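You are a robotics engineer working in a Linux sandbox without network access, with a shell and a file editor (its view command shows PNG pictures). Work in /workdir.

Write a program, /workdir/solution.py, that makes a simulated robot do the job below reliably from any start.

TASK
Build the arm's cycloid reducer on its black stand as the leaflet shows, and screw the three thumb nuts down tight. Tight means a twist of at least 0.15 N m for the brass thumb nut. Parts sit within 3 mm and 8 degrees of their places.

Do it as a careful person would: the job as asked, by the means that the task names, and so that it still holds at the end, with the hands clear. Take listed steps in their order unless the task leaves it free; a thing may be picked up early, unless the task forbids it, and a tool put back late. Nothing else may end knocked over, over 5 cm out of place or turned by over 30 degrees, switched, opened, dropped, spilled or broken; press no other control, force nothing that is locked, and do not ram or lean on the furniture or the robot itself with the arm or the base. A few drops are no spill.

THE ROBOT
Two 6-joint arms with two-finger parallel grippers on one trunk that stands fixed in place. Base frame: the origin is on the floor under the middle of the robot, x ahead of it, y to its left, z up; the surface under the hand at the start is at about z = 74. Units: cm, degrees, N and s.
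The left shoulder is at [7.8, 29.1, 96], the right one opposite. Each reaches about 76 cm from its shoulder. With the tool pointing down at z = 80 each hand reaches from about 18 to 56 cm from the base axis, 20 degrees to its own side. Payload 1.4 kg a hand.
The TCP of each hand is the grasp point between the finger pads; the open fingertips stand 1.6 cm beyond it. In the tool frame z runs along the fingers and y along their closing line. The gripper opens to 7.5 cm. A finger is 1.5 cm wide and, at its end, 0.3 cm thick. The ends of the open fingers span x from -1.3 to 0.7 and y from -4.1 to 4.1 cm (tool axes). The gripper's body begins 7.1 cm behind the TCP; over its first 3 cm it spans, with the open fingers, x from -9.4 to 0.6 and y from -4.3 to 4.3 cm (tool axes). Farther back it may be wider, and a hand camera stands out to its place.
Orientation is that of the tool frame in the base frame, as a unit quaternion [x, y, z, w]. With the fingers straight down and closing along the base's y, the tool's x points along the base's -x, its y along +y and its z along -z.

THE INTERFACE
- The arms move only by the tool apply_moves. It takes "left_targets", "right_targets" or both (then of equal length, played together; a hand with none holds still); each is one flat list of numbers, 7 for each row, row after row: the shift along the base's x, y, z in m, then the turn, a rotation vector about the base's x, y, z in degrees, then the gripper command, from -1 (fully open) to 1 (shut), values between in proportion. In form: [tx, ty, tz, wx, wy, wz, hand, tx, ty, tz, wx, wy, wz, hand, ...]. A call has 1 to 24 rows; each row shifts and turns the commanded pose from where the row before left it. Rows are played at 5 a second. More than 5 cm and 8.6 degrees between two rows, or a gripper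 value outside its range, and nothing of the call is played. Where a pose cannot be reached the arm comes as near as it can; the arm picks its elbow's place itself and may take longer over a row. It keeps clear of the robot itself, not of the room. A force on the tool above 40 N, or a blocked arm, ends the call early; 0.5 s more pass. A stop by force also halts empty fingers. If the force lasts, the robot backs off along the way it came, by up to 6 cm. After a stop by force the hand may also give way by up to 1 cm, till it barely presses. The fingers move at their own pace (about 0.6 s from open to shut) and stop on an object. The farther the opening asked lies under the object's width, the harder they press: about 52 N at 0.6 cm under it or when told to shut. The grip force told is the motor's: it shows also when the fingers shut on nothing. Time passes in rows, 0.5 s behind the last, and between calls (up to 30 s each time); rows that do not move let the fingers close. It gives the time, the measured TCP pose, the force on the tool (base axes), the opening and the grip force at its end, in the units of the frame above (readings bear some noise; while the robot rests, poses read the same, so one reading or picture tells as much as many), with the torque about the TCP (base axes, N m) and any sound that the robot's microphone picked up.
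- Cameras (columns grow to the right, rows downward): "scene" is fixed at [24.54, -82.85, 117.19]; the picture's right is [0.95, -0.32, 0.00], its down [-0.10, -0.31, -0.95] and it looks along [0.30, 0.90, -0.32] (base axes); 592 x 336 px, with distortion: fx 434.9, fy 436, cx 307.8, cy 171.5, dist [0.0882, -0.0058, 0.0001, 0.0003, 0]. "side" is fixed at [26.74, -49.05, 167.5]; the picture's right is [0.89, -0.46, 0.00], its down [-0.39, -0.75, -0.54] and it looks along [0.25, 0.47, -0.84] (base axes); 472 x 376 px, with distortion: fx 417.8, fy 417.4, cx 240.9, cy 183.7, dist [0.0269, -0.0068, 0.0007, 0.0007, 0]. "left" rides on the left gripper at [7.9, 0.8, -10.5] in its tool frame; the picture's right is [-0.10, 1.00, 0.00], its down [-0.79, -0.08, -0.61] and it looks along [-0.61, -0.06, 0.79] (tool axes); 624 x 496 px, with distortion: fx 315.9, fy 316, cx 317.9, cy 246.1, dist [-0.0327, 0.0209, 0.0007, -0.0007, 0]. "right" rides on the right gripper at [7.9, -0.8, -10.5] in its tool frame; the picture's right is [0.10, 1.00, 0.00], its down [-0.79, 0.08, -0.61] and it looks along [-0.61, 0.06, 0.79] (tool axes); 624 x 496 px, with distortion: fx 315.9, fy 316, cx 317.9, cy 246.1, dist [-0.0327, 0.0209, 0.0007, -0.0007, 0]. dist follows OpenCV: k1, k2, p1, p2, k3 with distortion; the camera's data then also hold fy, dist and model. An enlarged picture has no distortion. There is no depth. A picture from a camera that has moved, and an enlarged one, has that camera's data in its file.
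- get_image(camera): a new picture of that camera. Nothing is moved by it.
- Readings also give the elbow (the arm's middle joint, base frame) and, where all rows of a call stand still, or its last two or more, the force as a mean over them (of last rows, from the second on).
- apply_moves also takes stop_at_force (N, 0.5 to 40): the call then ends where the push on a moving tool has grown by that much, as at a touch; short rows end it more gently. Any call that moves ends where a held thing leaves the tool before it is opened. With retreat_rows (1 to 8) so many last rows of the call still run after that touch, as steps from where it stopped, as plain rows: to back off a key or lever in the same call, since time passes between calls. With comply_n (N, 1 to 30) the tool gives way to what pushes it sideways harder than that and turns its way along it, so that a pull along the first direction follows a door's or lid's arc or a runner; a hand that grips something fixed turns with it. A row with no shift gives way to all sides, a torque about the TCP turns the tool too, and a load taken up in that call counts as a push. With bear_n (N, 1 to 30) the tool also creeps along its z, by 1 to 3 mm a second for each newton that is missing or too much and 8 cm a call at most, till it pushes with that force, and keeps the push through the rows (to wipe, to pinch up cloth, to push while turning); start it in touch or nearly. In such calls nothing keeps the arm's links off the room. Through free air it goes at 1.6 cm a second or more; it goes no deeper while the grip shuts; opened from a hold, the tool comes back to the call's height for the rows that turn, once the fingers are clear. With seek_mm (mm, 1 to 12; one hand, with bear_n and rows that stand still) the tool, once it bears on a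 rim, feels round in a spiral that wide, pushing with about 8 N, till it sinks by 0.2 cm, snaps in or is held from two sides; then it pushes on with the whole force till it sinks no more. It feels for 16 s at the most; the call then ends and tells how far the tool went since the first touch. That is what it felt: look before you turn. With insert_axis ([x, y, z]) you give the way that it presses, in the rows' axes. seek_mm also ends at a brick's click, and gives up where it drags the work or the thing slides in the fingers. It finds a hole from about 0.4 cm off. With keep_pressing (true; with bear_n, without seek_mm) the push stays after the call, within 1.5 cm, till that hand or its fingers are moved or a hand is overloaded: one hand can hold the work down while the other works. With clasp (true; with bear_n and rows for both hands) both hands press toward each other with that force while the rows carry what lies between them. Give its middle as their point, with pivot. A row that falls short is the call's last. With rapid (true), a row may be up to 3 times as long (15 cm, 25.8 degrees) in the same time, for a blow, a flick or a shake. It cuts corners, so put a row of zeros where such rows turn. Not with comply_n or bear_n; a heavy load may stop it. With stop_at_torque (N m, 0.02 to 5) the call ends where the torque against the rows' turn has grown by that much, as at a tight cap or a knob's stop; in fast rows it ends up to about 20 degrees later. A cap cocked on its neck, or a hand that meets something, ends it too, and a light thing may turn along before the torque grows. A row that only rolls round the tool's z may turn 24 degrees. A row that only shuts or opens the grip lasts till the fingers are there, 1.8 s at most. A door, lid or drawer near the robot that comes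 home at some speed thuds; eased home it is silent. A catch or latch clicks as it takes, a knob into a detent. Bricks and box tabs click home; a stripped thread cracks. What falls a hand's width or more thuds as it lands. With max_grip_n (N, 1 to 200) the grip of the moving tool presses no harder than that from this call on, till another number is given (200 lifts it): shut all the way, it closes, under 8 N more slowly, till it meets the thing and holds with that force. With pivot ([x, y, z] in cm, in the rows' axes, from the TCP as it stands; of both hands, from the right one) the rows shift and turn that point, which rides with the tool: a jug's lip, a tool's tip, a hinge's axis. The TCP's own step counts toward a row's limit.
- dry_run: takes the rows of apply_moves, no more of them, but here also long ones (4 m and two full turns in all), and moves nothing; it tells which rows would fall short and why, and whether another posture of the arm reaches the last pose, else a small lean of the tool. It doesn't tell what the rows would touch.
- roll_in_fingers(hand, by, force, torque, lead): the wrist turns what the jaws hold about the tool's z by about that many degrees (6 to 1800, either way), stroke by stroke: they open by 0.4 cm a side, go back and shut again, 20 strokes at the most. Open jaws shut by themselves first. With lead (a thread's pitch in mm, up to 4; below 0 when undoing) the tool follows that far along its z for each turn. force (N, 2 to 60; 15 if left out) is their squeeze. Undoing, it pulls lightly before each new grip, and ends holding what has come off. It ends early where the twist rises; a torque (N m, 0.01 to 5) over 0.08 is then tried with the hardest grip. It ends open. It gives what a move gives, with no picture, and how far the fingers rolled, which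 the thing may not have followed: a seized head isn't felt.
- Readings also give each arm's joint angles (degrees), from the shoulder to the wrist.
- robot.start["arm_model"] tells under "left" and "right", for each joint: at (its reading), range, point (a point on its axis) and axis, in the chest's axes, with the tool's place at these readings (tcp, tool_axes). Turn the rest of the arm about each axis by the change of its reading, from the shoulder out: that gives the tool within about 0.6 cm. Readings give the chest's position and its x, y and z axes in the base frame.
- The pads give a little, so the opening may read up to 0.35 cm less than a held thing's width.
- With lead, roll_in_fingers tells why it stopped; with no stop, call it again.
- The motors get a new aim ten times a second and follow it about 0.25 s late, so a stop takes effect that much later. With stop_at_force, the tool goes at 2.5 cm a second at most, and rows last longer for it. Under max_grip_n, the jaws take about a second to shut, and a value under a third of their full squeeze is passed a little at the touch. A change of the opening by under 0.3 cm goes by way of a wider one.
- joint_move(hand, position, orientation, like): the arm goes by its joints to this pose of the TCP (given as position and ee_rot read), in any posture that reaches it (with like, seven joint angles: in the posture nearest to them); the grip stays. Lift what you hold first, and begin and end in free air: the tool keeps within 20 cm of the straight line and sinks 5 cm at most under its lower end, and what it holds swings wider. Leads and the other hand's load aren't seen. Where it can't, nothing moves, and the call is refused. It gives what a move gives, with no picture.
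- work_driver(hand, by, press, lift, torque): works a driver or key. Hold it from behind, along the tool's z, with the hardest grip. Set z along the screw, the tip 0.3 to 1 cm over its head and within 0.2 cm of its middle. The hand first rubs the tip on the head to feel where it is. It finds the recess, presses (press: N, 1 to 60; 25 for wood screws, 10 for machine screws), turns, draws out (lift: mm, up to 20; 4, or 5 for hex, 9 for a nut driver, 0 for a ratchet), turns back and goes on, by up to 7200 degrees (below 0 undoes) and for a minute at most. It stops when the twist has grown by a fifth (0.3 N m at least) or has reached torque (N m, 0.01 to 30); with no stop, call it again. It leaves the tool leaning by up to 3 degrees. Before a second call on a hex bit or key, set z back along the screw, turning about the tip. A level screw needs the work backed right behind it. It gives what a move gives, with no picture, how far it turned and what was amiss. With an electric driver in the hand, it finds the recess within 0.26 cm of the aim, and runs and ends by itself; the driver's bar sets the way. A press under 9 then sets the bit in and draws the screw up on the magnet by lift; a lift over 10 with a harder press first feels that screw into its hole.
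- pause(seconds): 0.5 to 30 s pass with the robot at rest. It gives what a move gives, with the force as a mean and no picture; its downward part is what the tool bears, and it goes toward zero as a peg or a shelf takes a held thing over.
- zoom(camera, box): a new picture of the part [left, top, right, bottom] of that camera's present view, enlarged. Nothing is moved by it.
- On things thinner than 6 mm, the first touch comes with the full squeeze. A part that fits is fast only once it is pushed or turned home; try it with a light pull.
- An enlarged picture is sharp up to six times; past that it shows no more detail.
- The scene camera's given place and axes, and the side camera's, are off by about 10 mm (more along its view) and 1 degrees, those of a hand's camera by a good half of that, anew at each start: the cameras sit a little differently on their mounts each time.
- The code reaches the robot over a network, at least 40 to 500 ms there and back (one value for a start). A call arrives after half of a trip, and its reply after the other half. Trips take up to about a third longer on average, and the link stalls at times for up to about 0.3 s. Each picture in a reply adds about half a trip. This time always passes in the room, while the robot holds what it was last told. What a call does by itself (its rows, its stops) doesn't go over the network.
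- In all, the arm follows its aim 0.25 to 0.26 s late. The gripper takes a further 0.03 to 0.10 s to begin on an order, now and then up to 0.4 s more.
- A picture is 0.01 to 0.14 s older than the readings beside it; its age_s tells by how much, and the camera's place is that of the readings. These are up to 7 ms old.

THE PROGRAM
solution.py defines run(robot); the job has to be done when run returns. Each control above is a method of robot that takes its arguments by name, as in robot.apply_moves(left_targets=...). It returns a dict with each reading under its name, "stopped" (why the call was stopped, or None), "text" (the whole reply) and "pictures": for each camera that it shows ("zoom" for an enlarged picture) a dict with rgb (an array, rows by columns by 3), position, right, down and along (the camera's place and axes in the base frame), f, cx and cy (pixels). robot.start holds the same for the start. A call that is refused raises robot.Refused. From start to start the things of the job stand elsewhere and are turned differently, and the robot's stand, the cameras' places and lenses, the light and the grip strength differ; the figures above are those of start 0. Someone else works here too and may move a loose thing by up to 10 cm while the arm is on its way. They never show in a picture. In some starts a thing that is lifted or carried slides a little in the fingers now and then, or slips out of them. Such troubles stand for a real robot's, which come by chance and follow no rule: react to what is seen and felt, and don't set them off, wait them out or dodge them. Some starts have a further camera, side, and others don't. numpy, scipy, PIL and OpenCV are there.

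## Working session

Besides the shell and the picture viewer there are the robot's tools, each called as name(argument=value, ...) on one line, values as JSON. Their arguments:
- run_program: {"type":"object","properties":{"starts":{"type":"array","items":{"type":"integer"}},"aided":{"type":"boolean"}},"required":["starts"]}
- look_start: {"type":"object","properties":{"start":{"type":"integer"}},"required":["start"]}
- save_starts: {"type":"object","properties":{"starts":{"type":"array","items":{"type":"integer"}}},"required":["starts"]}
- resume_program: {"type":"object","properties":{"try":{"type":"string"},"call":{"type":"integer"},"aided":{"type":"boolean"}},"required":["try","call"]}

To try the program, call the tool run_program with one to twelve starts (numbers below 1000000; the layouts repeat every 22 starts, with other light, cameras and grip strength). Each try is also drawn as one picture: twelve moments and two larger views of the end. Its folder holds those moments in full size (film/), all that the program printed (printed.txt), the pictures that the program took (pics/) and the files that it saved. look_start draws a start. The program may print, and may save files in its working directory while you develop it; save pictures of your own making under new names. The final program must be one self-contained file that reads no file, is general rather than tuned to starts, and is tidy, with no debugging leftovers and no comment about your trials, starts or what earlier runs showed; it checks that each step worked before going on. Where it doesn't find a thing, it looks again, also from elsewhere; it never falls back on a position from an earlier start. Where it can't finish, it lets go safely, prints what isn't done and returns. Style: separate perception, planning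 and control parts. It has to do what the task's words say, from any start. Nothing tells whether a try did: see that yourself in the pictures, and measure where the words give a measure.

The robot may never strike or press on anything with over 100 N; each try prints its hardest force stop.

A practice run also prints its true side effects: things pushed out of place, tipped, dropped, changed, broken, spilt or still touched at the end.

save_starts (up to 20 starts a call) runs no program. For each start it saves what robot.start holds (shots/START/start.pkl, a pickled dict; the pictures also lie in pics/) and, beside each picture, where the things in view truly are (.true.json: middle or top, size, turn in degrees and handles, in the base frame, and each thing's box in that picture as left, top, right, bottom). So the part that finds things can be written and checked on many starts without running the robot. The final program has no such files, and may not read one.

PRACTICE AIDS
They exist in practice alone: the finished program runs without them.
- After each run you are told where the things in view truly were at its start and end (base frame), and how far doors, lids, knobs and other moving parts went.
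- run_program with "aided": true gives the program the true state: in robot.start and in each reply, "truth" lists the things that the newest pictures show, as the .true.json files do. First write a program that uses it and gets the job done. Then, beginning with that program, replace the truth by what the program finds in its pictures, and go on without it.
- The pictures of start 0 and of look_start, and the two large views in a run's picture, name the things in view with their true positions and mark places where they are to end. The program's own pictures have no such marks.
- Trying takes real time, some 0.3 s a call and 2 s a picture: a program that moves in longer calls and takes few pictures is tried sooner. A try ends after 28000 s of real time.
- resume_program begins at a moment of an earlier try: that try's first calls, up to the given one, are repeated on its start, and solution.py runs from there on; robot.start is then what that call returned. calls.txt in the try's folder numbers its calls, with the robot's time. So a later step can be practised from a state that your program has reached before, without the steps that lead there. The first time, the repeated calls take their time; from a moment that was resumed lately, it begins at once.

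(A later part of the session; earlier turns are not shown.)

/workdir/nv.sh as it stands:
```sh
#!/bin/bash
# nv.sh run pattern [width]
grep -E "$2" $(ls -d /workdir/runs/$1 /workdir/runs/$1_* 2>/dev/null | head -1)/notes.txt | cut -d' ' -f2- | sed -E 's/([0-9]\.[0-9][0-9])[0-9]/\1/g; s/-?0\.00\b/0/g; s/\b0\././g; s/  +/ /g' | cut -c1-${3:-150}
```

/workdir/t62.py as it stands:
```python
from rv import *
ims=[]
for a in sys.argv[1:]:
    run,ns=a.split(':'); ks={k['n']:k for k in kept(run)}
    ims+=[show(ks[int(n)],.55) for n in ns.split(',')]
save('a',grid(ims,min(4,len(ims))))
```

run_program(starts=[94,80,86,73,26,38,41,46,47,55,57,61])

```text
start 94: the program ran to its end; ended at 1210 s after 620 calls; force stops 0; side effects: none; picture: runs/031_start94/film.png
truly, at the start (base frame, cm): eccentric cam middle [65.1, 6.3, 74.5], turned 31.0 degrees; small red bearing middle [48.5, 11.2, 74.5], turned 58.0 degrees; lobed disc middle [33.9, -9.8, 74.5], turned -6.0 degrees; bronze roller middle [40.7, -42.8, 74.9], turned -70.0 degrees; bronze roller middle [58.5, -35.6, 74.9], turned 66.0 degrees; bronze roller middle [35.7, -18.1, 74.6], turned 49.0 degrees; bronze roller middle [27.0, -21.9, 74.9], turned -101.0 degrees; bronze roller middle [35.3, -37.9, 74.9], turned -157.0 degrees; bronze roller middle [56.4, -28.2, 74.9], turned 30.0 degrees; bronze roller middle [39.1, -57.1, 74.9], turned -66.0 degrees; bronze roller middle [42.5, -48.1, 74.9], turned -144.0 degrees; output flange middle [63.9, -8.4, 76.1], turned 61.0 degrees; large black bearing middle [45.0, 2.2, 74.5], turned -111.0 degrees; reducer cover middle [77.4, -19.1, 75.0], turned -75.0 degrees; white spacer middle [35.6, -27.3, 74.9], turned 49.0 degrees; white spacer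 middle [17.2, -47.7, 74.9], turned -84.0 degrees
truly, at the end (base frame, cm): eccentric cam middle [45.4, -23.1, 80.7], turned -138.0 degrees; small red bearing middle [45.4, -23.1, 80.7], turned 13.0 degrees; lobed disc middle [45.5, -23.0, 80.7], turned -135.0 degrees; bronze roller middle [43.2, -25.4, 81.1], turned -54.0 degrees; bronze roller middle [49.0, -23.0, 81.1], turned 84.0 degrees; bronze roller middle [48.0, -20.6, 81.1], turned -51.0 degrees; bronze roller middle [43.2, -20.6, 81.1], turned -126.0 degrees; bronze roller middle [42.2, -23.0, 81.1], turned -136.0 degrees; bronze roller middle [45.6, -19.6, 81.1], turned -7.0 degrees; bronze roller middle [48.0, -25.4, 81.1], turned -109.0 degrees; output flange middle [45.6, -23.0, 82.6], turned 71.0 degrees; large black bearing middle [45.5, -23.0, 82.2], turned -142.0 degrees; reducer cover middle [78.2, -22.0, 75.0], turned -77.0 degrees; white spacer middle [39.6, -24.6, 81.1], turned 13.0 degrees; white spacer middle [47.2, -17.0, 81.1], turned -67.0 degrees; white spacer middle [50.0, -27.3, 81.1], turned -31.0 degrees
Setback: a pose is out of reach
Setback: the bronze roller is not where it was
Setback: the fingers do not get down to the cover
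Setback: the fingers do not get down to the cover
Setback: the fingers do not get down to the cover
Setback: the fingers do not get down to the cover
Setback: the fingers do not get down to the cover
Setback: the fingers do not get down to the cover
Setback: the fingers do not get down to the cover
Setback: the fingers do not get down to the cover
NOT DONE ['1 x cover not fitted', '3 x brass thumb nut not fitted', '3 x brass thumb nut not tightened']

start 80: the program ran to its end; ended at 2428 s after 1299 calls; force stops 0; side effects: none; picture: runs/031_start80/film.png
truly, at the start (base frame, cm): eccentric cam middle [51.0, 29.9, 74.5], turned 0.0 degrees; small red bearing middle [50.4, 20.9, 74.5], turned 170.0 degrees; lobed disc middle [34.6, 5.5, 74.5], turned -4.0 degrees; bronze roller middle [59.0, -31.2, 74.9], turned 83.0 degrees; bronze roller middle [49.5, -38.6, 74.9], turned -128.0 degrees; bronze roller middle [37.6, -12.9, 74.9], turned 67.0 degrees; bronze roller middle [48.4, 5.5, 74.6], turned -90.0 degrees; bronze roller middle [46.8, -8.7, 74.9], turned -157.0 degrees; bronze roller middle [50.5, -31.8, 74.9], turned 36.0 degrees; bronze roller middle [60.2, -14.3, 74.9], turned -47.0 degrees; bronze roller middle [46.6, 2.2, 74.9], turned 19.0 degrees; output flange middle [72.2, 32.3, 76.1], turned -4.0 degrees; large black bearing middle [43.7, 38.1, 74.5], turned -110.0 degrees; reducer cover middle [75.6, 17.0, 75.0], turned 59.0 degrees; white spacer middle [59.4, -35.9, 74.9], turned -5.0 degrees; white spacer middle [36.2, -23.3, 74.9], turned 171.0 degrees
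truly, at the end (base frame, cm): eccentric cam middle [58.5, 0.8, 80.7], turned -90.0 degrees; small red bearing middle [58.5, 0.8, 80.7], turned 160.0 degrees; lobed disc middle [58.4, 0.8, 80.7], turned 13.0 degrees; bronze roller middle [60.9, -1.4, 81.1], turned 111.0 degrees; bronze roller middle [56.1, 3.4, 81.1], turned -88.0 degrees; bronze roller middle [60.9, 3.4, 81.1], turned 105.0 degrees; bronze roller middle [58.5, 4.4, 81.1], turned -29.0 degrees; bronze roller middle [58.5, -2.4, 81.1], turned -164.0 degrees; bronze roller middle [61.9, 1.0, 81.1], turned 63.0 degrees; bronze roller middle [56.1, -1.4, 81.1], turned -30.0 degrees; bronze roller middle [55.1, 1.0, 81.1], turned 12.0 degrees; output flange middle [58.5, 1.0, 82.6], turned -38.0 degrees; large black bearing middle [58.5, 1.0, 82.2], turned -154.0 degrees; reducer cover middle [57.7, 2.3, 83.1], turned 30.0 degrees; white spacer middle [64.7, 1.0, 81.1], turned 30.0 degrees; white spacer middle [55.4, -4.3, 81.1], turned -179.0 degrees
Setback: the white spacer is not where it was
Setback: the fingers do not get down to the nut
Setback: the brass thumb nut is not seen at its place
DONE

start 86: the program ran to its end; ended at 1883 s after 934 calls; force stops 0; side effects: none; picture: runs/031_start86/film.png
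truly, at the start (base frame, cm): eccentric cam middle [43.4, 20.1, 74.5], turned 41.0 degrees; small red bearing middle [50.6, 19.4, 74.5], turned -132.0 degrees; lobed disc middle [32.9, 25.0, 74.5], turned -173.0 degrees; bronze roller middle [58.9, 17.1, 74.9], turned 91.0 degrees; bronze roller middle [57.3, -6.9, 74.9], turned -4.0 degrees; bronze roller middle [54.0, -9.4, 74.9], turned -109.0 degrees; bronze roller middle [58.9, 1.0, 74.6], turned 91.0 degrees; bronze roller middle [40.2, -4.0, 74.9], turned -51.0 degrees; bronze roller middle [54.0, -24.8, 74.9], turned 131.0 degrees; bronze roller middle [51.8, -13.4, 74.9], turned 164.0 degrees; bronze roller middle [69.3, -17.1, 74.9], turned -46.0 degrees; output flange middle [43.3, 30.4, 76.1], turned -114.0 degrees; large black bearing middle [40.0, 40.5, 74.5], turned 83.0 degrees; reducer cover middle [70.3, 19.3, 75.0], turned 74.0 degrees; white spacer middle [36.3, 19.0, 74.9], turned 76.0 degrees; white spacer middle [57.4, -15.0, 74.9], turned -85.0 degrees
truly, at the end (base frame, cm): eccentric cam middle [48.5, 5.9, 80.7], turned -101.0 degrees; small red bearing middle [48.4, 5.9, 80.7], turned -150.0 degrees; lobed disc middle [48.5, 5.9, 80.7], turned -140.0 degrees; bronze roller middle [50.9, 3.6, 81.1], turned 74.0 degrees; bronze roller middle [46.1, 8.4, 81.1], turned 25.0 degrees; bronze roller middle [48.5, 2.6, 81.1], turned -88.0 degrees; bronze roller middle [48.5, 9.4, 81.1], turned -22.0 degrees; bronze roller middle [51.9, 6.0, 81.1], turned 12.0 degrees; bronze roller middle [45.1, 6.0, 81.1], turned 170.0 degrees; bronze roller middle [46.1, 3.6, 81.1], turned -175.0 degrees; bronze roller middle [50.9, 8.4, 81.1], turned 10.0 degrees; output flange middle [48.5, 6.0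, 82.6], turned -140.0 degrees; large black bearing middle [48.4, 6.0, 82.2], turned 37.0 degrees; reducer cover middle [47.7, 7.4, 83.1], turned 30.0 degrees; white spacer middle [54.7, 6.0, 81.1], turned 73.0 degrees; white spacer middle [45.4, 11.4, 81.1], turned -54.0 degrees
Setback: the eccentric cam is not where it was
Setback: stopped in row 4 (left hand): the held thing left the tool; the commanded pose is now the measured one
DONE

start 73: the program ran to its end; ended at 1851 s after 848 calls; force stops 0; side effects: none; picture: runs/031_start73/film.png
truly, at the start (base frame, cm): small red bearing middle [32.9, 60.3, 74.5], turned 136.0 degrees; lobed disc middle [20.7, 44.9, 74.5], turned -147.0 degrees; bronze roller middle [65.5, 22.6, 74.9], turned 68.0 degrees; bronze roller middle [60.0, 20.6, 75.9], turned -175.0 degrees; bronze roller middle [30.2, 18.1, 74.9], turned 104.0 degrees; bronze roller middle [60.3, 29.1, 74.9], turned 163.0 degrees; bronze roller middle [32.3, 10.2, 74.9], turned -4.0 degrees; bronze roller middle [30.7, 49.4, 74.9], turned -5.0 degrees; bronze roller middle [55.2, 16.4, 75.9], turned 60.0 degrees; bronze roller middle [46.3, 13.4, 74.9], turned 137.0 degrees; output flange middle [14.1, 52.3, 76.1], turned -67.0 degrees; large black bearing middle [47.8, 51.5, 74.5], turned 17.0 degrees; reducer cover middle [41.5, 66.9, 75.0], turned 60.0 degrees; white spacer middle [27.8, 14.5, 74.9], turned 160.0 degrees; white spacer middle [68.3, 27.6, 74.9], turned -79.0 degrees; white spacer middle [37.4, 17.4, 74.9], turned 150.0 degrees
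truly, at the end (base frame, cm): small red bearing middle [37.2, 38.4, 80.7], turned 96.0 degrees; lobed disc middle [37.2, 38.3, 80.7], turned 109.0 degrees; bronze roller middle [34.7, 40.9, 81.1], turned 104.0 degrees; bronze roller middle [33.7, 38.5, 81.1], turned -154.0 degrees; bronze roller middle [39.5, 36.1, 81.1], turned 156.0 degrees; bronze roller middle [37.1, 42.0, 81.1], turned -175.0 degrees; bronze roller middle [40.5, 38.5, 81.1], turned 54.0 degrees; bronze roller middle [34.7, 36.1, 81.1], turned -38.0 degrees; bronze roller middle [39.5, 40.9, 81.1], turned 95.0 degrees; bronze roller middle [37.1, 35.1, 81.1], turned 176.0 degrees; output flange middle [37.1, 38.5, 82.6], turned -97.0 degrees; large black bearing middle [37.1, 38.5, 82.2], turned -103.0 degrees; reducer cover middle [35.6, 38.9, 83.1], turned 75.0 degrees; white spacer middle [31.1, 40.1, 81.1], turned -118.0 degrees; white spacer middle [38.7, 32.5, 81.1], turned -70.0 degrees; white spacer middle [41.5, 42.9, 81.1], turned -165.0 degrees
Setback: stopped in row 11 (left hand): the held thing left the tool; the commanded pose is now the measured one
Setback: stopped in row 9 (left hand): the held thing left the tool; the commanded pose is now the measured one
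DONE

start 26: the program ran to its end; ended at 1836 s after 961 calls; force stops 1, the hardest at 40 N; side effects: none; picture: runs/031_start26/film.png
truly, at the start (base frame, cm): eccentric cam middle [36.7, 0.5, 74.5], turned -153.0 degrees; small red bearing middle [35.3, 16.4, 74.5], turned 90.0 degrees; lobed disc middle [61.6, 19.3, 74.5], turned 123.0 degrees; bronze roller middle [65.2, -15.7, 74.9], turned -141.0 degrees; bronze roller middle [50.9, 22.8, 74.9], turned 104.0 degrees; bronze roller middle [64.4, -19.9, 74.9], turned -3.0 degrees; bronze roller middle [65.4, -1.9, 74.9], turned -161.0 degrees; bronze roller middle [38.1, -29.2, 74.6], turned -179.0 degrees; bronze roller middle [50.0, 27.7, 74.9], turned 31.0 degrees; bronze roller middle [40.3, -13.2, 75.9], turned 118.0 degrees; bronze roller middle [66.5, -26.6, 74.9], turned -73.0 degrees; output flange middle [38.6, 26.4, 76.1], turned -91.0 degrees; large black bearing middle [56.4, 39.6, 74.5], turned 117.0 degrees; reducer cover middle [22.4, 18.4, 75.0], turned -179.0 degrees; white spacer middle [49.4, -21.3, 74.9], turned 150.0 degrees; white spacer middle [37.0, -5.3, 74.9], turned -134.0 degrees
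truly, at the end (base frame, cm): eccentric cam middle [48.5, 5.8, 80.7], turned -98.0 degrees; small red bearing middle [48.5, 5.9, 80.7], turned 83.0 degrees; lobed disc middle [48.5, 5.8, 80.7], turned 120.0 degrees; bronze roller middle [48.5, 2.6, 81.1], turned -136.0 degrees; bronze roller middle [50.9, 3.6, 81.1], turned 79.0 degrees; bronze roller middle [45.1, 6.0, 81.1], turned 27.0 degrees; bronze roller middle [46.1, 8.4, 81.1], turned -113.0 degrees; bronze roller middle [48.5, 9.4, 81.1], turned -60.0 degrees; bronze roller middle [46.1, 3.6, 81.1], turned 0.0 degrees; bronze roller middle [51.9, 6.0, 81.1], turned 139.0 degrees; bronze roller middle [50.9, 8.4, 81.1], turned -8.0 degrees; output flange middle [48.5, 6.0, 82.6], turned -90.0 degrees; large black bearing middle [48.5, 6.0, 82.2], turned 80.0 degrees; reducer cover middle [47.7, 4.7, 83.1], turned 150.0 degrees; white spacer middle [45.4, 0.6, 81.1], turned 174.0 degrees; white spacer middle [54.7, 6.0, 81.1], turned -113.0 degrees
Setback: the bronze roller is not where it was
Setback: the bronze roller is not where it was
Setback: the bronze roller is not where it was
Setback: the bronze roller is not where it was
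Setback: stopped in row 9 (left hand): the force on the tool passed its limit at 40 N (the readings are from after the stop); the commanded pose is now the measured one
DONE

start 38: the program ran to its end; ended at 1956 s after 917 calls; force stops 0; side effects: none; picture: runs/031_start38/film.png
truly, at the start (base frame, cm): eccentric cam middle [61.1, -8.2, 74.5], turned 11.0 degrees; small red bearing middle [25.3, 34.4, 74.5], turned 106.0 degrees; lobed disc middle [55.9, 21.6, 74.5], turned -106.0 degrees; bronze roller middle [33.9, -23.6, 74.9], turned 114.0 degrees; bronze roller middle [61.2, -26.4, 74.9], turned 118.0 degrees; bronze roller middle [51.1, -9.2, 74.9], turned -26.0 degrees; bronze roller middle [46.9, -4.7, 74.6], turned -180.0 degrees; bronze roller middle [20.4, -17.1, 74.9], turned -169.0 degrees; bronze roller middle [49.3, -12.9, 74.9], turned 46.0 degrees; bronze roller middle [52.6, -14.3, 74.9], turned -18.0 degrees; bronze roller middle [62.1, -12.1, 74.9], turned 161.0 degrees; output flange middle [53.1, 38.5, 76.1], turned -32.0 degrees; large black bearing middle [46.1, 24.6, 74.5], turned -105.0 degrees; reducer cover middle [27.5, 16.6, 75.0], turned -132.0 degrees; white spacer middle [64.4, -17.0, 74.9], turned -33.0 degrees; white spacer middle [62.5, 10.8, 74.9], turned -124.0 degrees
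truly, at the end (base frame, cm): eccentric cam middle [48.5, 5.8, 80.7], turned -96.0 degrees; small red bearing middle [48.5, 5.9, 80.7], turned 4.0 degrees; lobed disc middle [48.6, 6.0, 80.7], turned -143.0 degrees; bronze roller middle [46.1, 3.6, 81.1], turned 139.0 degrees; bronze roller middle [51.9, 6.0, 81.1], turned 146.0 degrees; bronze roller middle [45.1, 6.0, 81.1], turned -7.0 degrees; bronze roller middle [48.5, 9.4, 81.1], turned 60.0 degrees; bronze roller middle [50.9, 8.4, 81.1], turned -85.0 degrees; bronze roller middle [50.9, 3.6, 81.1], turned 59.0 degrees; bronze roller middle [48.5, 2.6, 81.1], turned -7.0 degrees; bronze roller middle [46.1, 8.4, 81.1], turned -170.0 degrees; output flange middle [48.5, 6.0, 82.6], turned -43.0 degrees; large black bearing middle [48.4, 6.0, 82.2], turned -123.0 degrees; reducer cover middle [50.0, 6.0, 83.1], turned -90.0 degrees; white spacer middle [45.4, 11.4, 81.1], turned -4.0 degrees; white spacer middle [45.4, 0.6, 81.1], turned -130.0 degrees
Setback: the bronze roller is not where it was
DONE

start 41: the program ran to its end; ended at 1479 s after 597 calls; force stops 0; side effects: none; picture: runs/031_start41/film.png
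truly, at the start (base frame, cm): eccentric cam middle [44.4, 39.6, 74.5], turned 35.0 degrees; small red bearing middle [54.4, 42.7, 74.5], turned 10.0 degrees; lobed disc middle [43.2, 46.8, 74.5], turned 103.0 degrees; bronze roller middle [67.8, -9.1, 74.9], turned -72.0 degrees; bronze roller middle [30.4, -5.4, 74.9], turned 35.0 degrees; bronze roller middle [32.4, 18.9, 74.9], turned -170.0 degrees; bronze roller middle [37.3, 1.1, 74.9], turned -117.0 degrees; bronze roller middle [46.3, 25.4, 74.9], turned 32.0 degrees; bronze roller middle [26.8, 3.5, 74.9], turned 100.0 degrees; bronze roller middle [54.9, -18.9, 74.9], turned -145.0 degrees; bronze roller middle [30.1, 9.0, 74.9], turned 167.0 degrees; output flange middle [63.1, 8.7, 76.1], turned -146.0 degrees; large black bearing middle [36.0, 11.4, 74.5], turned 4.0 degrees; reducer cover middle [77.0, 20.0, 75.0], turned 120.0 degrees; white spacer middle [32.5, -10.3, 74.9], turned -74.0 degrees; white spacer middle [48.5, 0.7, 74.9], turned 150.0 degrees
truly, at the end (base frame, cm): eccentric cam middle [48.5, 10.8, 80.7], turned -95.0 degrees; small red bearing middle [48.5, 10.8, 80.7], turned -27.0 degrees; lobed disc middle [48.4, 10.8, 80.7], turned 64.0 degrees; bronze roller middle [48.5, 14.4, 81.1], turned -18.0 degrees; bronze roller middle [46.1, 8.6, 81.1], turned 60.0 degrees; bronze roller middle [48.5, 7.6, 81.1], turned -170.0 degrees; bronze roller middle [50.9, 8.6, 81.1], turned -111.0 degrees; bronze roller middle [51.9, 11.0, 81.1], turned 7.0 degrees; bronze roller middle [50.9, 13.4, 81.1], turned 143.0 degrees; bronze roller middle [46.1, 13.4, 81.1], turned -114.0 degrees; bronze roller middle [45.1, 11.0, 81.1], turned -175.0 degrees; output flange middle [48.5, 11.0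, 82.6], turned -142.0 degrees; large black bearing middle [48.5, 11.0, 82.2], turned 10.0 degrees; reducer cover middle [80.4, 25.1, 75.0], turned 128.0 degrees; white spacer middle [54.7, 11.0, 81.1], turned -36.0 degrees; white spacer middle [45.4, 16.4, 81.1], turned -138.0 degrees
Setback: the fingers missed the cover
Setback: the cover is not where it was
Setback: the bronze roller is not where it was
Setback: the cover cannot be taken up
Setback: the cover cannot be taken up
Setback: the cover cannot be taken up
Setback: the cover cannot be taken up
Setback: the cover cannot be taken up
Setback: the fingers do not get down to the cover
Setback: the cover cannot be taken up
Setback: the cover cannot be taken up
NOT DONE ['1 x cover not fitted', '3 x brass thumb nut not fitted', '3 x brass thumb nut not tightened']

start 46: the program ran to its end; ended at 2104 s after 964 calls; force stops 0; side effects: none; picture: runs/031_start46/film.png
truly, at the start (base frame, cm): eccentric cam middle [22.0, 38.9, 74.5], turned -89.0 degrees; small red bearing middle [65.4, 27.0, 74.5], turned 134.0 degrees; lobed disc middle [30.8, 25.0, 74.5], turned 28.0 degrees; bronze roller middle [52.9, -14.1, 74.9], turned 98.0 degrees; bronze roller middle [51.8, -18.2, 74.9], turned -74.0 degrees; bronze roller middle [34.7, 4.0, 74.9], turned -93.0 degrees; bronze roller middle [62.3, -22.7, 74.9], turned 115.0 degrees; bronze roller middle [30.6, 15.0, 74.9], turned -136.0 degrees; bronze roller middle [57.8, 0.6, 74.9], turned 105.0 degrees; bronze roller middle [59.0, 21.6, 74.9], turned 142.0 degrees; bronze roller middle [52.6, -10.9, 74.9], turned 123.0 degrees; output flange middle [50.9, 27.3, 76.1], turned -86.0 degrees; large black bearing middle [47.6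, 36.4, 74.5], turned 132.0 degrees; reducer cover middle [68.4, 38.9, 75.0], turned 112.0 degrees; white spacer middle [34.1, 18.6, 74.9], turned -9.0 degrees; white spacer middle [37.1, 14.1, 74.9], turned 17.0 degrees
truly, at the end (base frame, cm): eccentric cam middle [48.5, 10.8, 80.7], turned -92.0 degrees; small red bearing middle [48.5, 10.8, 80.7], turned 114.0 degrees; lobed disc middle [48.4, 10.7, 80.7], turned 63.0 degrees; bronze roller middle [50.9, 13.4, 81.1], turned 142.0 degrees; bronze roller middle [48.5, 7.6, 81.1], turned -45.0 degrees; bronze roller middle [46.1, 8.6, 81.1], turned -83.0 degrees; bronze roller middle [46.1, 13.4, 81.1], turned 156.0 degrees; bronze roller middle [50.9, 8.6, 81.1], turned -132.0 degrees; bronze roller middle [48.5, 14.4, 81.1], turned 120.0 degrees; bronze roller middle [51.9, 11.0, 81.1], turned 117.0 degrees; bronze roller middle [45.1, 11.0, 81.1], turned 145.0 degrees; output flange middle [48.5, 11.0, 82.6], turned 64.0 degrees; large black bearing middle [48.5, 11.0, 82.2], turned 100.0 degrees; reducer cover middle [47.7, 12.3, 83.1], turned 30.0 degrees; white spacer middle [54.7, 11.0, 81.1], turned -5.0 degrees; white spacer middle [45.4, 16.4, 81.1], turned 15.0 degrees
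Setback: left hand out of reach, approached as far as the arm can
Setback: stopped in row 13 (left hand): the held thing left the tool; the commanded pose is now the measured one
Setback: stopped in row 4 (left hand): the held thing left the tool; the commanded pose is now the measured one
Setback: the output flange cannot be lined up
DONE

start 47: the program ran to its end; ended at 1765 s after 897 calls; force stops 0; side effects: none; picture: runs/031_start47/film.png
truly, at the start (base frame, cm): eccentric cam middle [47.0, 32.3, 74.5], turned -167.0 degrees; small red bearing middle [42.8, 28.3, 74.5], turned -96.0 degrees; lobed disc middle [32.4, 36.7, 74.5], turned -171.0 degrees; bronze roller middle [54.5, -23.4, 74.9], turned -104.0 degrees; bronze roller middle [24.0, -5.2, 74.9], turned 6.0 degrees; bronze roller middle [64.5, -5.4, 74.9], turned -100.0 degrees; bronze roller middle [60.0, -27.1, 74.9], turned -141.0 degrees; bronze roller middle [48.6, 22.9, 74.9], turned 63.0 degrees; bronze roller middle [47.1, -30.6, 74.9], turned 4.0 degrees; bronze roller middle [31.9, 12.0, 74.9], turned 83.0 degrees; bronze roller middle [35.0, -17.1, 74.9], turned 21.0 degrees; output flange middle [61.7, 13.3, 76.1], turned 166.0 degrees; large black bearing middle [35.7, 17.3, 74.5], turned 5.0 degrees; reducer cover middle [63.7, 26.5, 75.0], turned 139.0 degrees; white spacer middle [59.0, -15.9, 74.9], turned -18.0 degrees; white spacer middle [34.4, 1.1, 74.9], turned 81.0 degrees
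truly, at the end (base frame, cm): eccentric cam middle [48.5, 5.8, 80.7], turned -91.0 degrees; small red bearing middle [48.5, 5.8, 80.7], turned -121.0 degrees; lobed disc middle [48.5, 5.7, 80.7], turned 116.0 degrees; bronze roller middle [48.5, 2.6, 81.1], turned -73.0 degrees; bronze roller middle [50.9, 8.4, 81.1], turned 59.0 degrees; bronze roller middle [46.1, 8.4, 81.1], turned -82.0 degrees; bronze roller middle [48.5, 9.4, 81.1], turned -107.0 degrees; bronze roller middle [50.9, 3.6, 81.1], turned 38.0 degrees; bronze roller middle [45.1, 6.0, 81.1], turned 53.0 degrees; bronze roller middle [46.1, 3.6, 81.1], turned 87.0 degrees; bronze roller middle [51.9, 6.0, 81.1], turned 51.0 degrees; output flange middle [48.5, 6.0, 82.6], turned 166.0 degrees; large black bearing middle [48.5, 6.0, 82.2], turned -14.0 degrees; reducer cover middle [47.7, 4.7, 83.1], turned 150.0 degrees; white spacer middle [45.4, 11.4, 81.1], turned 10.0 degrees; white spacer middle [54.7, 6.0, 81.1], turned 97.0 degrees
Setback: the bronze roller cannot be taken up
DONE

start 55: the program ran to its end; ended at 1910 s after 1005 calls; force stops 0; side effects: none; picture: runs/031_start55/film.png
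truly, at the start (base frame, cm): eccentric cam middle [39.7, 9.2, 74.5], turned 144.0 degrees; small red bearing middle [49.1, 17.4, 74.5], turned 69.0 degrees; lobed disc middle [35.6, 16.1, 74.5], turned -70.0 degrees; bronze roller middle [43.3, -10.7, 74.9], turned 162.0 degrees; bronze roller middle [51.7, -29.0, 75.9], turned -175.0 degrees; bronze roller middle [45.5, -38.9, 74.9], turned -104.0 degrees; bronze roller middle [61.0, -19.3, 74.9], turned -128.0 degrees; bronze roller middle [38.0, -13.5, 74.9], turned -122.0 degrees; bronze roller middle [68.1, -7.9, 74.9], turned 140.0 degrees; bronze roller middle [54.9, -24.2, 74.9], turned -63.0 degrees; bronze roller middle [63.8, -9.8, 74.9], turned 73.0 degrees; output flange middle [47.7, 38.7, 76.1], turned -28.0 degrees; large black bearing middle [57.0, 26.2, 74.5], turned -153.0 degrees; reducer cover middle [69.5, 28.8, 75.0], turned -64.0 degrees; white spacer middle [68.0, -4.7, 74.9], turned -85.0 degrees; white spacer middle [38.0, 2.2, 74.9], turned 150.0 degrees
truly, at the end (base frame, cm): eccentric cam middle [53.5, 0.8, 80.7], turned -96.0 degrees; small red bearing middle [53.4, 0.8, 80.7], turned 51.0 degrees; lobed disc middle [53.4, 0.9, 80.7], turned -90.0 degrees; bronze roller middle [51.1, -1.4, 81.1], turned 154.0 degrees; bronze roller middle [51.1, 3.4, 81.1], turned -146.0 degrees; bronze roller middle [55.9, -1.4, 81.1], turned -64.0 degrees; bronze roller middle [56.9, 1.0, 81.1], turned -113.0 degrees; bronze roller middle [50.1, 1.0, 81.1], turned -100.0 degrees; bronze roller middle [53.5, 4.4, 81.1], turned 175.0 degrees; bronze roller middle [53.5, -2.4, 81.1], turned -40.0 degrees; bronze roller middle [55.9, 3.4, 81.1], turned 84.0 degrees; output flange middle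 [53.5, 1.0, 82.6], turned -90.0 degrees; large black bearing middle [53.5, 1.0, 82.2], turned -177.0 degrees; reducer cover middle [55.1, 1.0, 83.1], turned -90.0 degrees; white spacer middle [50.4, -4.4, 81.1], turned -110.0 degrees; white spacer middle [50.4, 6.4, 81.1], turned 161.0 degrees
Setback: the eccentric cam is not where it was
DONE

start 57: the program ran to its end; ended at 1695 s after 892 calls; force stops 0; side effects: none; picture: runs/031_start57/film.png
truly, at the start (base frame, cm): eccentric cam middle [35.3, -3.1, 74.5], turned -47.0 degrees; small red bearing middle [55.0, -4.4, 74.5], turned -72.0 degrees; lobed disc middle [48.9, 21.6, 74.5], turned -76.0 degrees; bronze roller middle [44.5, 22.9, 74.6], turned -106.0 degrees; bronze roller middle [36.9, 11.0, 74.9], turned 7.0 degrees; bronze roller middle [36.5, 1.0, 74.9], turned -121.0 degrees; bronze roller middle [46.3, -11.6, 75.9], turned -18.0 degrees; bronze roller middle [33.1, 14.2, 74.9], turned 144.0 degrees; bronze roller middle [56.5, -8.6, 74.9], turned -167.0 degrees; bronze roller middle [58.9, 11.7, 74.9], turned -43.0 degrees; bronze roller middle [62.0, 4.6, 74.9], turned 41.0 degrees; output flange middle [26.5, 11.7, 76.1], turned 141.0 degrees; large black bearing middle [30.1, 20.0, 74.5], turned -133.0 degrees; reducer cover middle [67.1, 21.6, 75.0], turned -5.0 degrees; white spacer middle [41.9, -5.5, 74.9], turned 25.0 degrees; white spacer middle [66.6, -8.9, 74.9], turned -119.0 degrees
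truly, at the end (base frame, cm): eccentric cam middle [48.5, 5.8, 80.7], turned -94.0 degrees; small red bearing middle [48.4, 5.8, 80.7], turned -115.0 degrees; lobed disc middle [48.4, 5.9, 80.7], turned -90.0 degrees; bronze roller middle [48.5, 9.4, 81.1], turned -75.0 degrees; bronze roller middle [50.9, 3.6, 81.1], turned 7.0 degrees; bronze roller middle [51.9, 6.0, 81.1], turned -107.0 degrees; bronze roller middle [50.9, 8.4, 81.1], turned 8.0 degrees; bronze roller middle [45.1, 6.0, 81.1], turned 144.0 degrees; bronze roller middle [48.5, 2.6, 81.1], turned 162.0 degrees; bronze roller middle [46.1, 3.6, 81.1], turned 18.0 degrees; bronze roller middle [46.1, 8.4, 81.1], turned 35.0 degrees; output flange middle [48.5, 6.0, 82.6], turned 117.0 degrees; large black bearing middle [48.5, 6.0, 82.2], turned -114.0 degrees; reducer cover middle [47.7, 7.3, 83.1], turned 30.0 degrees; white spacer middle [45.4, 11.4, 81.1], turned 14.0 degrees; white spacer middle [45.4, 0.7, 81.1], turned -89.0 degrees
Setback: the bronze roller is not where it was
DONE

start 61: the program ran to its end; ended at 1847 s after 896 calls; force stops 0; side effects: none; picture: runs/031_start61/film.png
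truly, at the start (base frame, cm): eccentric cam middle [36.8, 28.4, 74.5], turned 134.0 degrees; small red bearing middle [66.1, 8.3, 74.5], turned 109.0 degrees; lobed disc middle [55.4, 25.0, 74.5], turned -85.0 degrees; bronze roller middle [56.7, -18.7, 74.9], turned -101.0 degrees; bronze roller middle [60.9, -18.2, 74.9], turned 27.0 degrees; bronze roller middle [61.4, 10.0, 74.9], turned 79.0 degrees; bronze roller middle [42.4, -4.8, 74.9], turned -175.0 degrees; bronze roller middle [66.1, -7.7, 74.9], turned 95.0 degrees; bronze roller middle [30.8, -20.3, 74.9], turned 114.0 degrees; bronze roller middle [37.5, -4.2, 74.9], turned 123.0 degrees; bronze roller middle [42.2, -9.1, 75.9], turned -142.0 degrees; output flange middle [31.1, 32.4, 76.1], turned -93.0 degrees; large black bearing middle [50.5, 41.4, 74.5], turned 85.0 degrees; reducer cover middle [31.5, 9.2, 75.0], turned -44.0 degrees; white spacer middle [66.5, -2.8, 74.9], turned -86.0 degrees; white spacer middle [53.7, -23.1, 74.9], turned -93.0 degrees
truly, at the end (base frame, cm): eccentric cam middle [48.5, 5.8, 80.7], turned -92.0 degrees; small red bearing middle [48.5, 5.8, 80.7], turned 107.0 degrees; lobed disc middle [48.5, 5.9, 80.7], turned -91.0 degrees; bronze roller middle [45.1, 6.0, 81.1], turned -72.0 degrees; bronze roller middle [48.5, 2.6, 81.1], turned 49.0 degrees; bronze roller middle [46.1, 8.4, 81.1], turned 85.0 degrees; bronze roller middle [50.9, 8.4, 81.1], turned 161.0 degrees; bronze roller middle [48.5, 9.4, 81.1], turned 119.0 degrees; bronze roller middle [51.9, 6.0, 81.1], turned 156.0 degrees; bronze roller middle [46.1, 3.6, 81.1], turned 140.0 degrees; bronze roller middle [50.9, 3.6, 81.1], turned -132.0 degrees; output flange middle [48.5, 6.0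, 82.6], turned -91.0 degrees; large black bearing middle [48.5, 6.0, 82.2], turned 47.0 degrees; reducer cover middle [47.7, 7.4, 83.1], turned 30.0 degrees; white spacer middle [45.4, 0.6, 81.1], turned -67.0 degrees; white spacer middle [45.4, 11.4, 81.1], turned -53.0 degrees
DONE
```

```bash
cd /workdir; ./nv.sh 031_start41 'cover|SETBACK|sweep|gripped' 230 | grep -v ' scan ' | awk '/cover|SETBACK|sweep/' | head -40
```

```text
p37 t221 plan slide cover (78.17 22.03 74) 28.69 3.58 left (-.59 5.97 0) False
p38 t235 inspect cover .63 0 (78.48 22.49 74.28) (-.61 .04)
p38 t235 pick cover left moved (.31 .46 0) 0 joints (-14.39 86.31 -49.67 -22.60 18.38 42.52) -51.15 
p38 t256 sweep (-.56 6.04 -.32) (-.64 6.46 0)
p45 t305 plan cover [[left 10.37 True] [left 10.43 True] [left 11.52 True]] [[left 0] [right 1.73]]
p46 t323 inspect cover .72 0 (78.35 28.11 74.17) (-1.04 -.54)
p46 t323 pick cover left moved (.29 .33 0) 1.50 joints (-3.10 83.24 -56.36 4.39 .89 -1.25) -56.76 
p46 t332 SETBACK the fingers missed the cover
p46 t335 plan slide cover (78.35 28.11 74) 20.12 4.78 left (-.36 1.96 0) False
p47 t349 inspect cover .21 0 (79.31 28.17 74.67) (-1.89 .08)
p47 t349 SETBACK the cover is not where it was
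p49 t387 plan slide cover (81.41 27.33 74) inf 60 None None False
p49 t387 plan cover [[None inf False]] [[left 0] [right 1.73]]
p76 t530 SETBACK the bronze roller is not where it was
p167 t1087 plan slide cover (81.41 27.33 74) inf 60 None None False
p167 t1087 plan cover [[None inf False] [left inf False] [right inf False]] [[left 2.00] [right 3.73]]
p167 t1087 SETBACK the cover cannot be taken up
p176 t1169 plan slide cover (81.40 27.81 74) inf 60 None None False
p176 t1169 plan cover [[None inf False] [left inf False] [right inf False]] [[left 2.14] [right 3.73]]
p176 t1169 SETBACK the cover cannot be taken up
p180 t1227 plan slide cover (81.51 27.36 74) inf 60 None None False
p180 t1227 plan cover [[None inf False] [left inf False] [right inf False]] [[left 2.34] [right 3.73]]
p180 t1227 SETBACK the cover cannot be taken up
p182 t1269 plan slide cover (81.43 27.42 74) inf 60 None None False
p182 t1269 plan cover [[None inf False] [left inf False] [right inf False]] [[left 2.34] [right 3.73]]
p182 t1269 SETBACK the cover cannot be taken up
p184 t1309 plan slide cover (81.53 27.59 74) inf 60 None None False
p184 t1309 plan cover [[None inf False] [left inf False] [right inf False]] [[left 2.34] [right 3.73]]
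p184 t1309 SETBACK the cover cannot be taken up
p190 t1370 plan slide cover (81.18 27.92 74) 187.26 60 None None False
p190 t1370 plan cover [[left 200.06 False] [left 319.46 True] [left 319.79 True]] [[left 2.34] [right 3.75]]
p191 t1384 inspect cover .72 0 (81.61 27.38 74.17) (-.19 -.58)
p191 t1384 pick cover left moved (.43 -.54 0) .21 joints (-3.32 87.26 -56.64 -9.32 2.73 -1.81) -56.46 
p191 t1407 SETBACK the fingers do not get down to the cover
p191 t1410 plan slide cover (81.61 27.38 74) inf 60 None None False
p191 t1410 plan cover [[None inf False] [left inf False] [right inf False]] [[left 2.34] [right 3.75]]
p191 t1410 SETBACK the cover cannot be taken up
p196 t1469 plan slide cover (81.45 27.53 74) inf 60 None None False
p196 t1469 plan cover [[None inf False] [left inf False] [right inf False]] [[left 2.34] [right 3.75]]
p196 t1469 SETBACK the cover cannot be taken up
```

```bash
cd /workdir; ./nv.sh 031_start94 'cover|SETBACK|sweep' 230 | grep -v ' scan ' | head -30
```

```text
p40 t180 plan slide cover (78.01 -16.25 74) 53.65 6.48 right (-.20 -9.99 0) False
p41 t198 inspect cover .54 0 (78.50 -15.95 73.94) (-.49 -.26)
p41 t198 pick cover right moved (.49 .29 0) 0 joints (15.43 90.24 -55.22 -17.07 -18.36 -45.44) -56.14 
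p41 t224 sweep (-.02 -10.60 .38) (-.21 -10.49 0)
p44 t237 plan slide cover (79.12 -19.33 74) 83.75 30.76 right (-.77 -11.97 0) False
p45 t257 inspect cover .59 0 (79.91 -18.69 73.89) (-.53 -.15)
p45 t257 pick cover right moved (.78 .63 0) 0 joints (12.91 90.75 -56.31 -16.49 -18.35 -45.45) -56.34 
p45 t259 SETBACK a pose is out of reach
p45 t261 plan slide cover (79.91 -18.69 74) 130.14 60 None None False
p45 t261 plan cover [[right 248.06 True] [right 248.77 True] [right 249.11 True]] [[left 6.45] [right 0]]
p94 t504 SETBACK the bronze roller is not where it was
p176 t867 plan slide cover (79.91 -18.69 74) 130.14 60 None None False
p176 t867 plan cover [[right 143.66 False] [right 250.21 True] [right 250.25 True]] [[left 8.45] [right 2.00]]
p177 t890 inspect cover .64 0 (80.05 -19.24 74.02) (-.56 .04)
p177 t890 pick cover right moved (.14 -.54 0) -.74 joints (5.79 87.54 -56.53 -3.72 2.89 -2.63) -56.59 
p177 t912 SETBACK the fingers do not get down to the cover
p177 t914 plan slide cover (80.05 -19.24 74) 135.39 60 None None False
p177 t914 plan cover [[right 148.91 False] [right 255.50 True] [right 255.67 True]] [[left 8.45] [right 2.00]]
p178 t929 inspect cover .64 0 (80.03 -19.28 74.02) (-.52 -.18)
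p178 t929 pick cover right moved (-.02 -.03 0) .52 joints (5.44 87.59 -56.63 -3.68 2.52 -2.48) -56.30 
p178 t949 SETBACK the fingers do not get down to the cover
p178 t951 plan slide cover (80.03 -19.28 74) 135.28 60 None None False
p178 t951 plan cover [[right 148.80 False] [right 255.40 True] [right 255.57 True]] [[left 8.45] [right 2.00]]
p179 t966 inspect cover .69 0 (80.02 -19.26 74.03) (-.49 -.17)
p179 t966 pick cover right moved (-.01 .01 0) .21 joints (5.28 87.45 -56.33 -3.82 3.16 -2.74) -56.23 
p179 t987 SETBACK the fingers do not get down to the cover
p179 t989 plan slide cover (80.02 -19.26 74) 136.48 60 None None False
p179 t989 plan cover [[right 150 False] [right 256.59 True] [right 256.76 True]] [[left 8.45] [right 2.00]]
p180 t1005 inspect cover .64 0 (79.97 -18.92 73.99) (-.43 -.23)
p180 t1005 pick cover right moved (-.04 .34 0) .35 joints (5.24 87.42 -56.28 -3.84 3.39 -2.83) -56.38 
```

```bash
cd /workdir; python t62.py 031_start41:38,39,46,47 031_start94:41,42,45,177; grep -E ' p(38|46) t' runs/031_start41/notes.txt | cut -c1-220; echo; grep -E ' p41 t' runs/031_start94/notes.txt | cut -c1-220
```

```text
c88 p38 t235 inspect cover 0.636 0 (78.485 22.499 74.286) (-0.613 0.044)
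c88 p38 t235 pick cover left moved (0.312 0.467 0) 0.000 joints (-14.396 86.316 -49.675 -22.603 18.389 42.521) -51.158 
c89 p38 t240   glide left 16 miss (0.164 -0.172 0.351 -0.186 0.232 -0.179) (0.026 -0.272 -0.006) F (-7.51 2.04 2.43)
c90 p38 t243   glide left 7 miss (-0.143 0.073 0.056 0.296 0.026 0.135) (0.104 0.148 0.232) F (-9.53 2.03 3.59)
c91 p38 t244   glide left 3 miss (0.153 -0.255 0.713 -0.223 -0.037 0.04) (0.084 -0.211 0.155) F (-6.6 2 2.4)
c92 p38 t246   glide left 5 miss (-0.105 -0.165 -0.282 0.09 0.081 0.039) (-0.099 0.136 -0.393) F (9.45 -2.71 -3.93)
c93 p38 t248   glide left 3 miss (0.124 -0.13 0.437 -0.603 0.046 0.032) (-0.011 -0.173 -0.045) F (-4.1 0.7 -1.4)
c94 p38 t252   glide left 19 miss (0.142 -0.325 0.021 0.417 0.793 0.022) (0.017 -0.403 -0.258) F (9.65 -2.72 -3.8)
c95 p38 t256   glide left 12 miss (0.15 -0.398 0.166 0.547 0.81 0.041) (0.083 -0.426 -0.177) F (8.6 -2.2 -2.9)
c95 p38 t256 sweep (-0.563 6.042 -0.327) (-0.646 6.468 0)
c115 p46 t323 inspect cover 0.721 0 (78.357 28.112 74.172) (-1.041 -0.549)
c115 p46 t323 pick cover left moved (0.292 0.335 0) 1.505 joints (-3.101 83.245 -56.36 4.39 0.894 -1.259) -56.762 
c116 p46 t326   glide left 10 miss (0.096 0.533 -0.22 0.168 0.068 -0.243) (0.134 -0.123 0.531) F (-9.16 0.88 2.28)
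c117 p46 t328   glide left 5 miss (-0.18 0.573 -0.482 0.383 0.065 -0.062) (0.118 0.205 0.451) F (-3.9 0 2.1)
c118 p46 t331   glide left 6 miss (0.117 0.237 -0.031 -0.146 -0.021 -0.056) (0.02 -0.135 0.216) F (-4.39 0.27 1.91)
c119 p46 t332 gripped 4.400 (1.74 0.134 2.909)
c119 p46 t332 SETBACK the fingers missed the cover
c119 p46 t332 checkpoint
c121 p46 t335 plan slide cover (78.357 28.112 74) 20.126 4.784 left (-0.365 1.966 0) False
c123 p46 t349   glide left 28 miss (0.197 -0.188 -0.48 0.135 -0.286 0.116) (-0.216 -0.149 -0.545) F (8.37 -1.24 -2.68)

c92 p41 t198 inspect cover 0.546 0 (78.507 -15.958 73.948) (-0.493 -0.264)
c92 p41 t198 pick cover right moved (0.496 0.296 0) 0.000 joints (15.439 90.243 -55.224 -17.071 -18.364 -45.447) -56.144 
c94 p41 t205   glide right 28 miss (-0.047 -0.162 -0.506 -0.551 0.137 0.087) (-0.276 -0.07 -0.781) F (-4.38 -1.73 2.27)
c95 p41 t207   glide right 8 miss (0.1 0.013 -0.892 -0.01 -0.272 -0.107) (-0.211 -0.124 -0.692) F (-6.92 -1.93 3.35)
c96 p41 t210   glide right 9 miss (-0.085 -0.21 -0.249 0.119 0.301 0.193) (-0.151 -0.028 -0.388) F (1.63 -0.25 -1.77)
c97 p41 t211   glide right 5 miss (0.174 -0.864 1.737 -0.788 -0.367 -0.002) (0.194 -0.07 -0.019) F (5.8 1.5 -3.4)
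c98 p41 t214   glide right 12 miss (-0.072 0.57 -0.776 0.109 0.112 -0.002) (-0.067 0.045 0.147) F (1.74 0.3 -1.08)
c99 p41 t216   glide right 8 miss (0.204 0.462 -0.912 0.742 -0.298 0.009) (0.043 -0.179 0.125) F (1.61 0.45 0.17)
c100 p41 t219   glide right 12 miss (-0.32 0.261 0.097 0.657 -0.839 0.004) (0.165 0.698 0.621) F (4.08 2 -1.09)
c101 p41 t224   glide right 21 miss (0.239 0.208 -0.217 1.169 -0.625 0.101) (0.197 -0.107 0.534) F (4.8 0.8 -2.1)
c101 p41 t224 sweep (-0.021 -10.605 0.383) (-0.219 -10.498 0)
```

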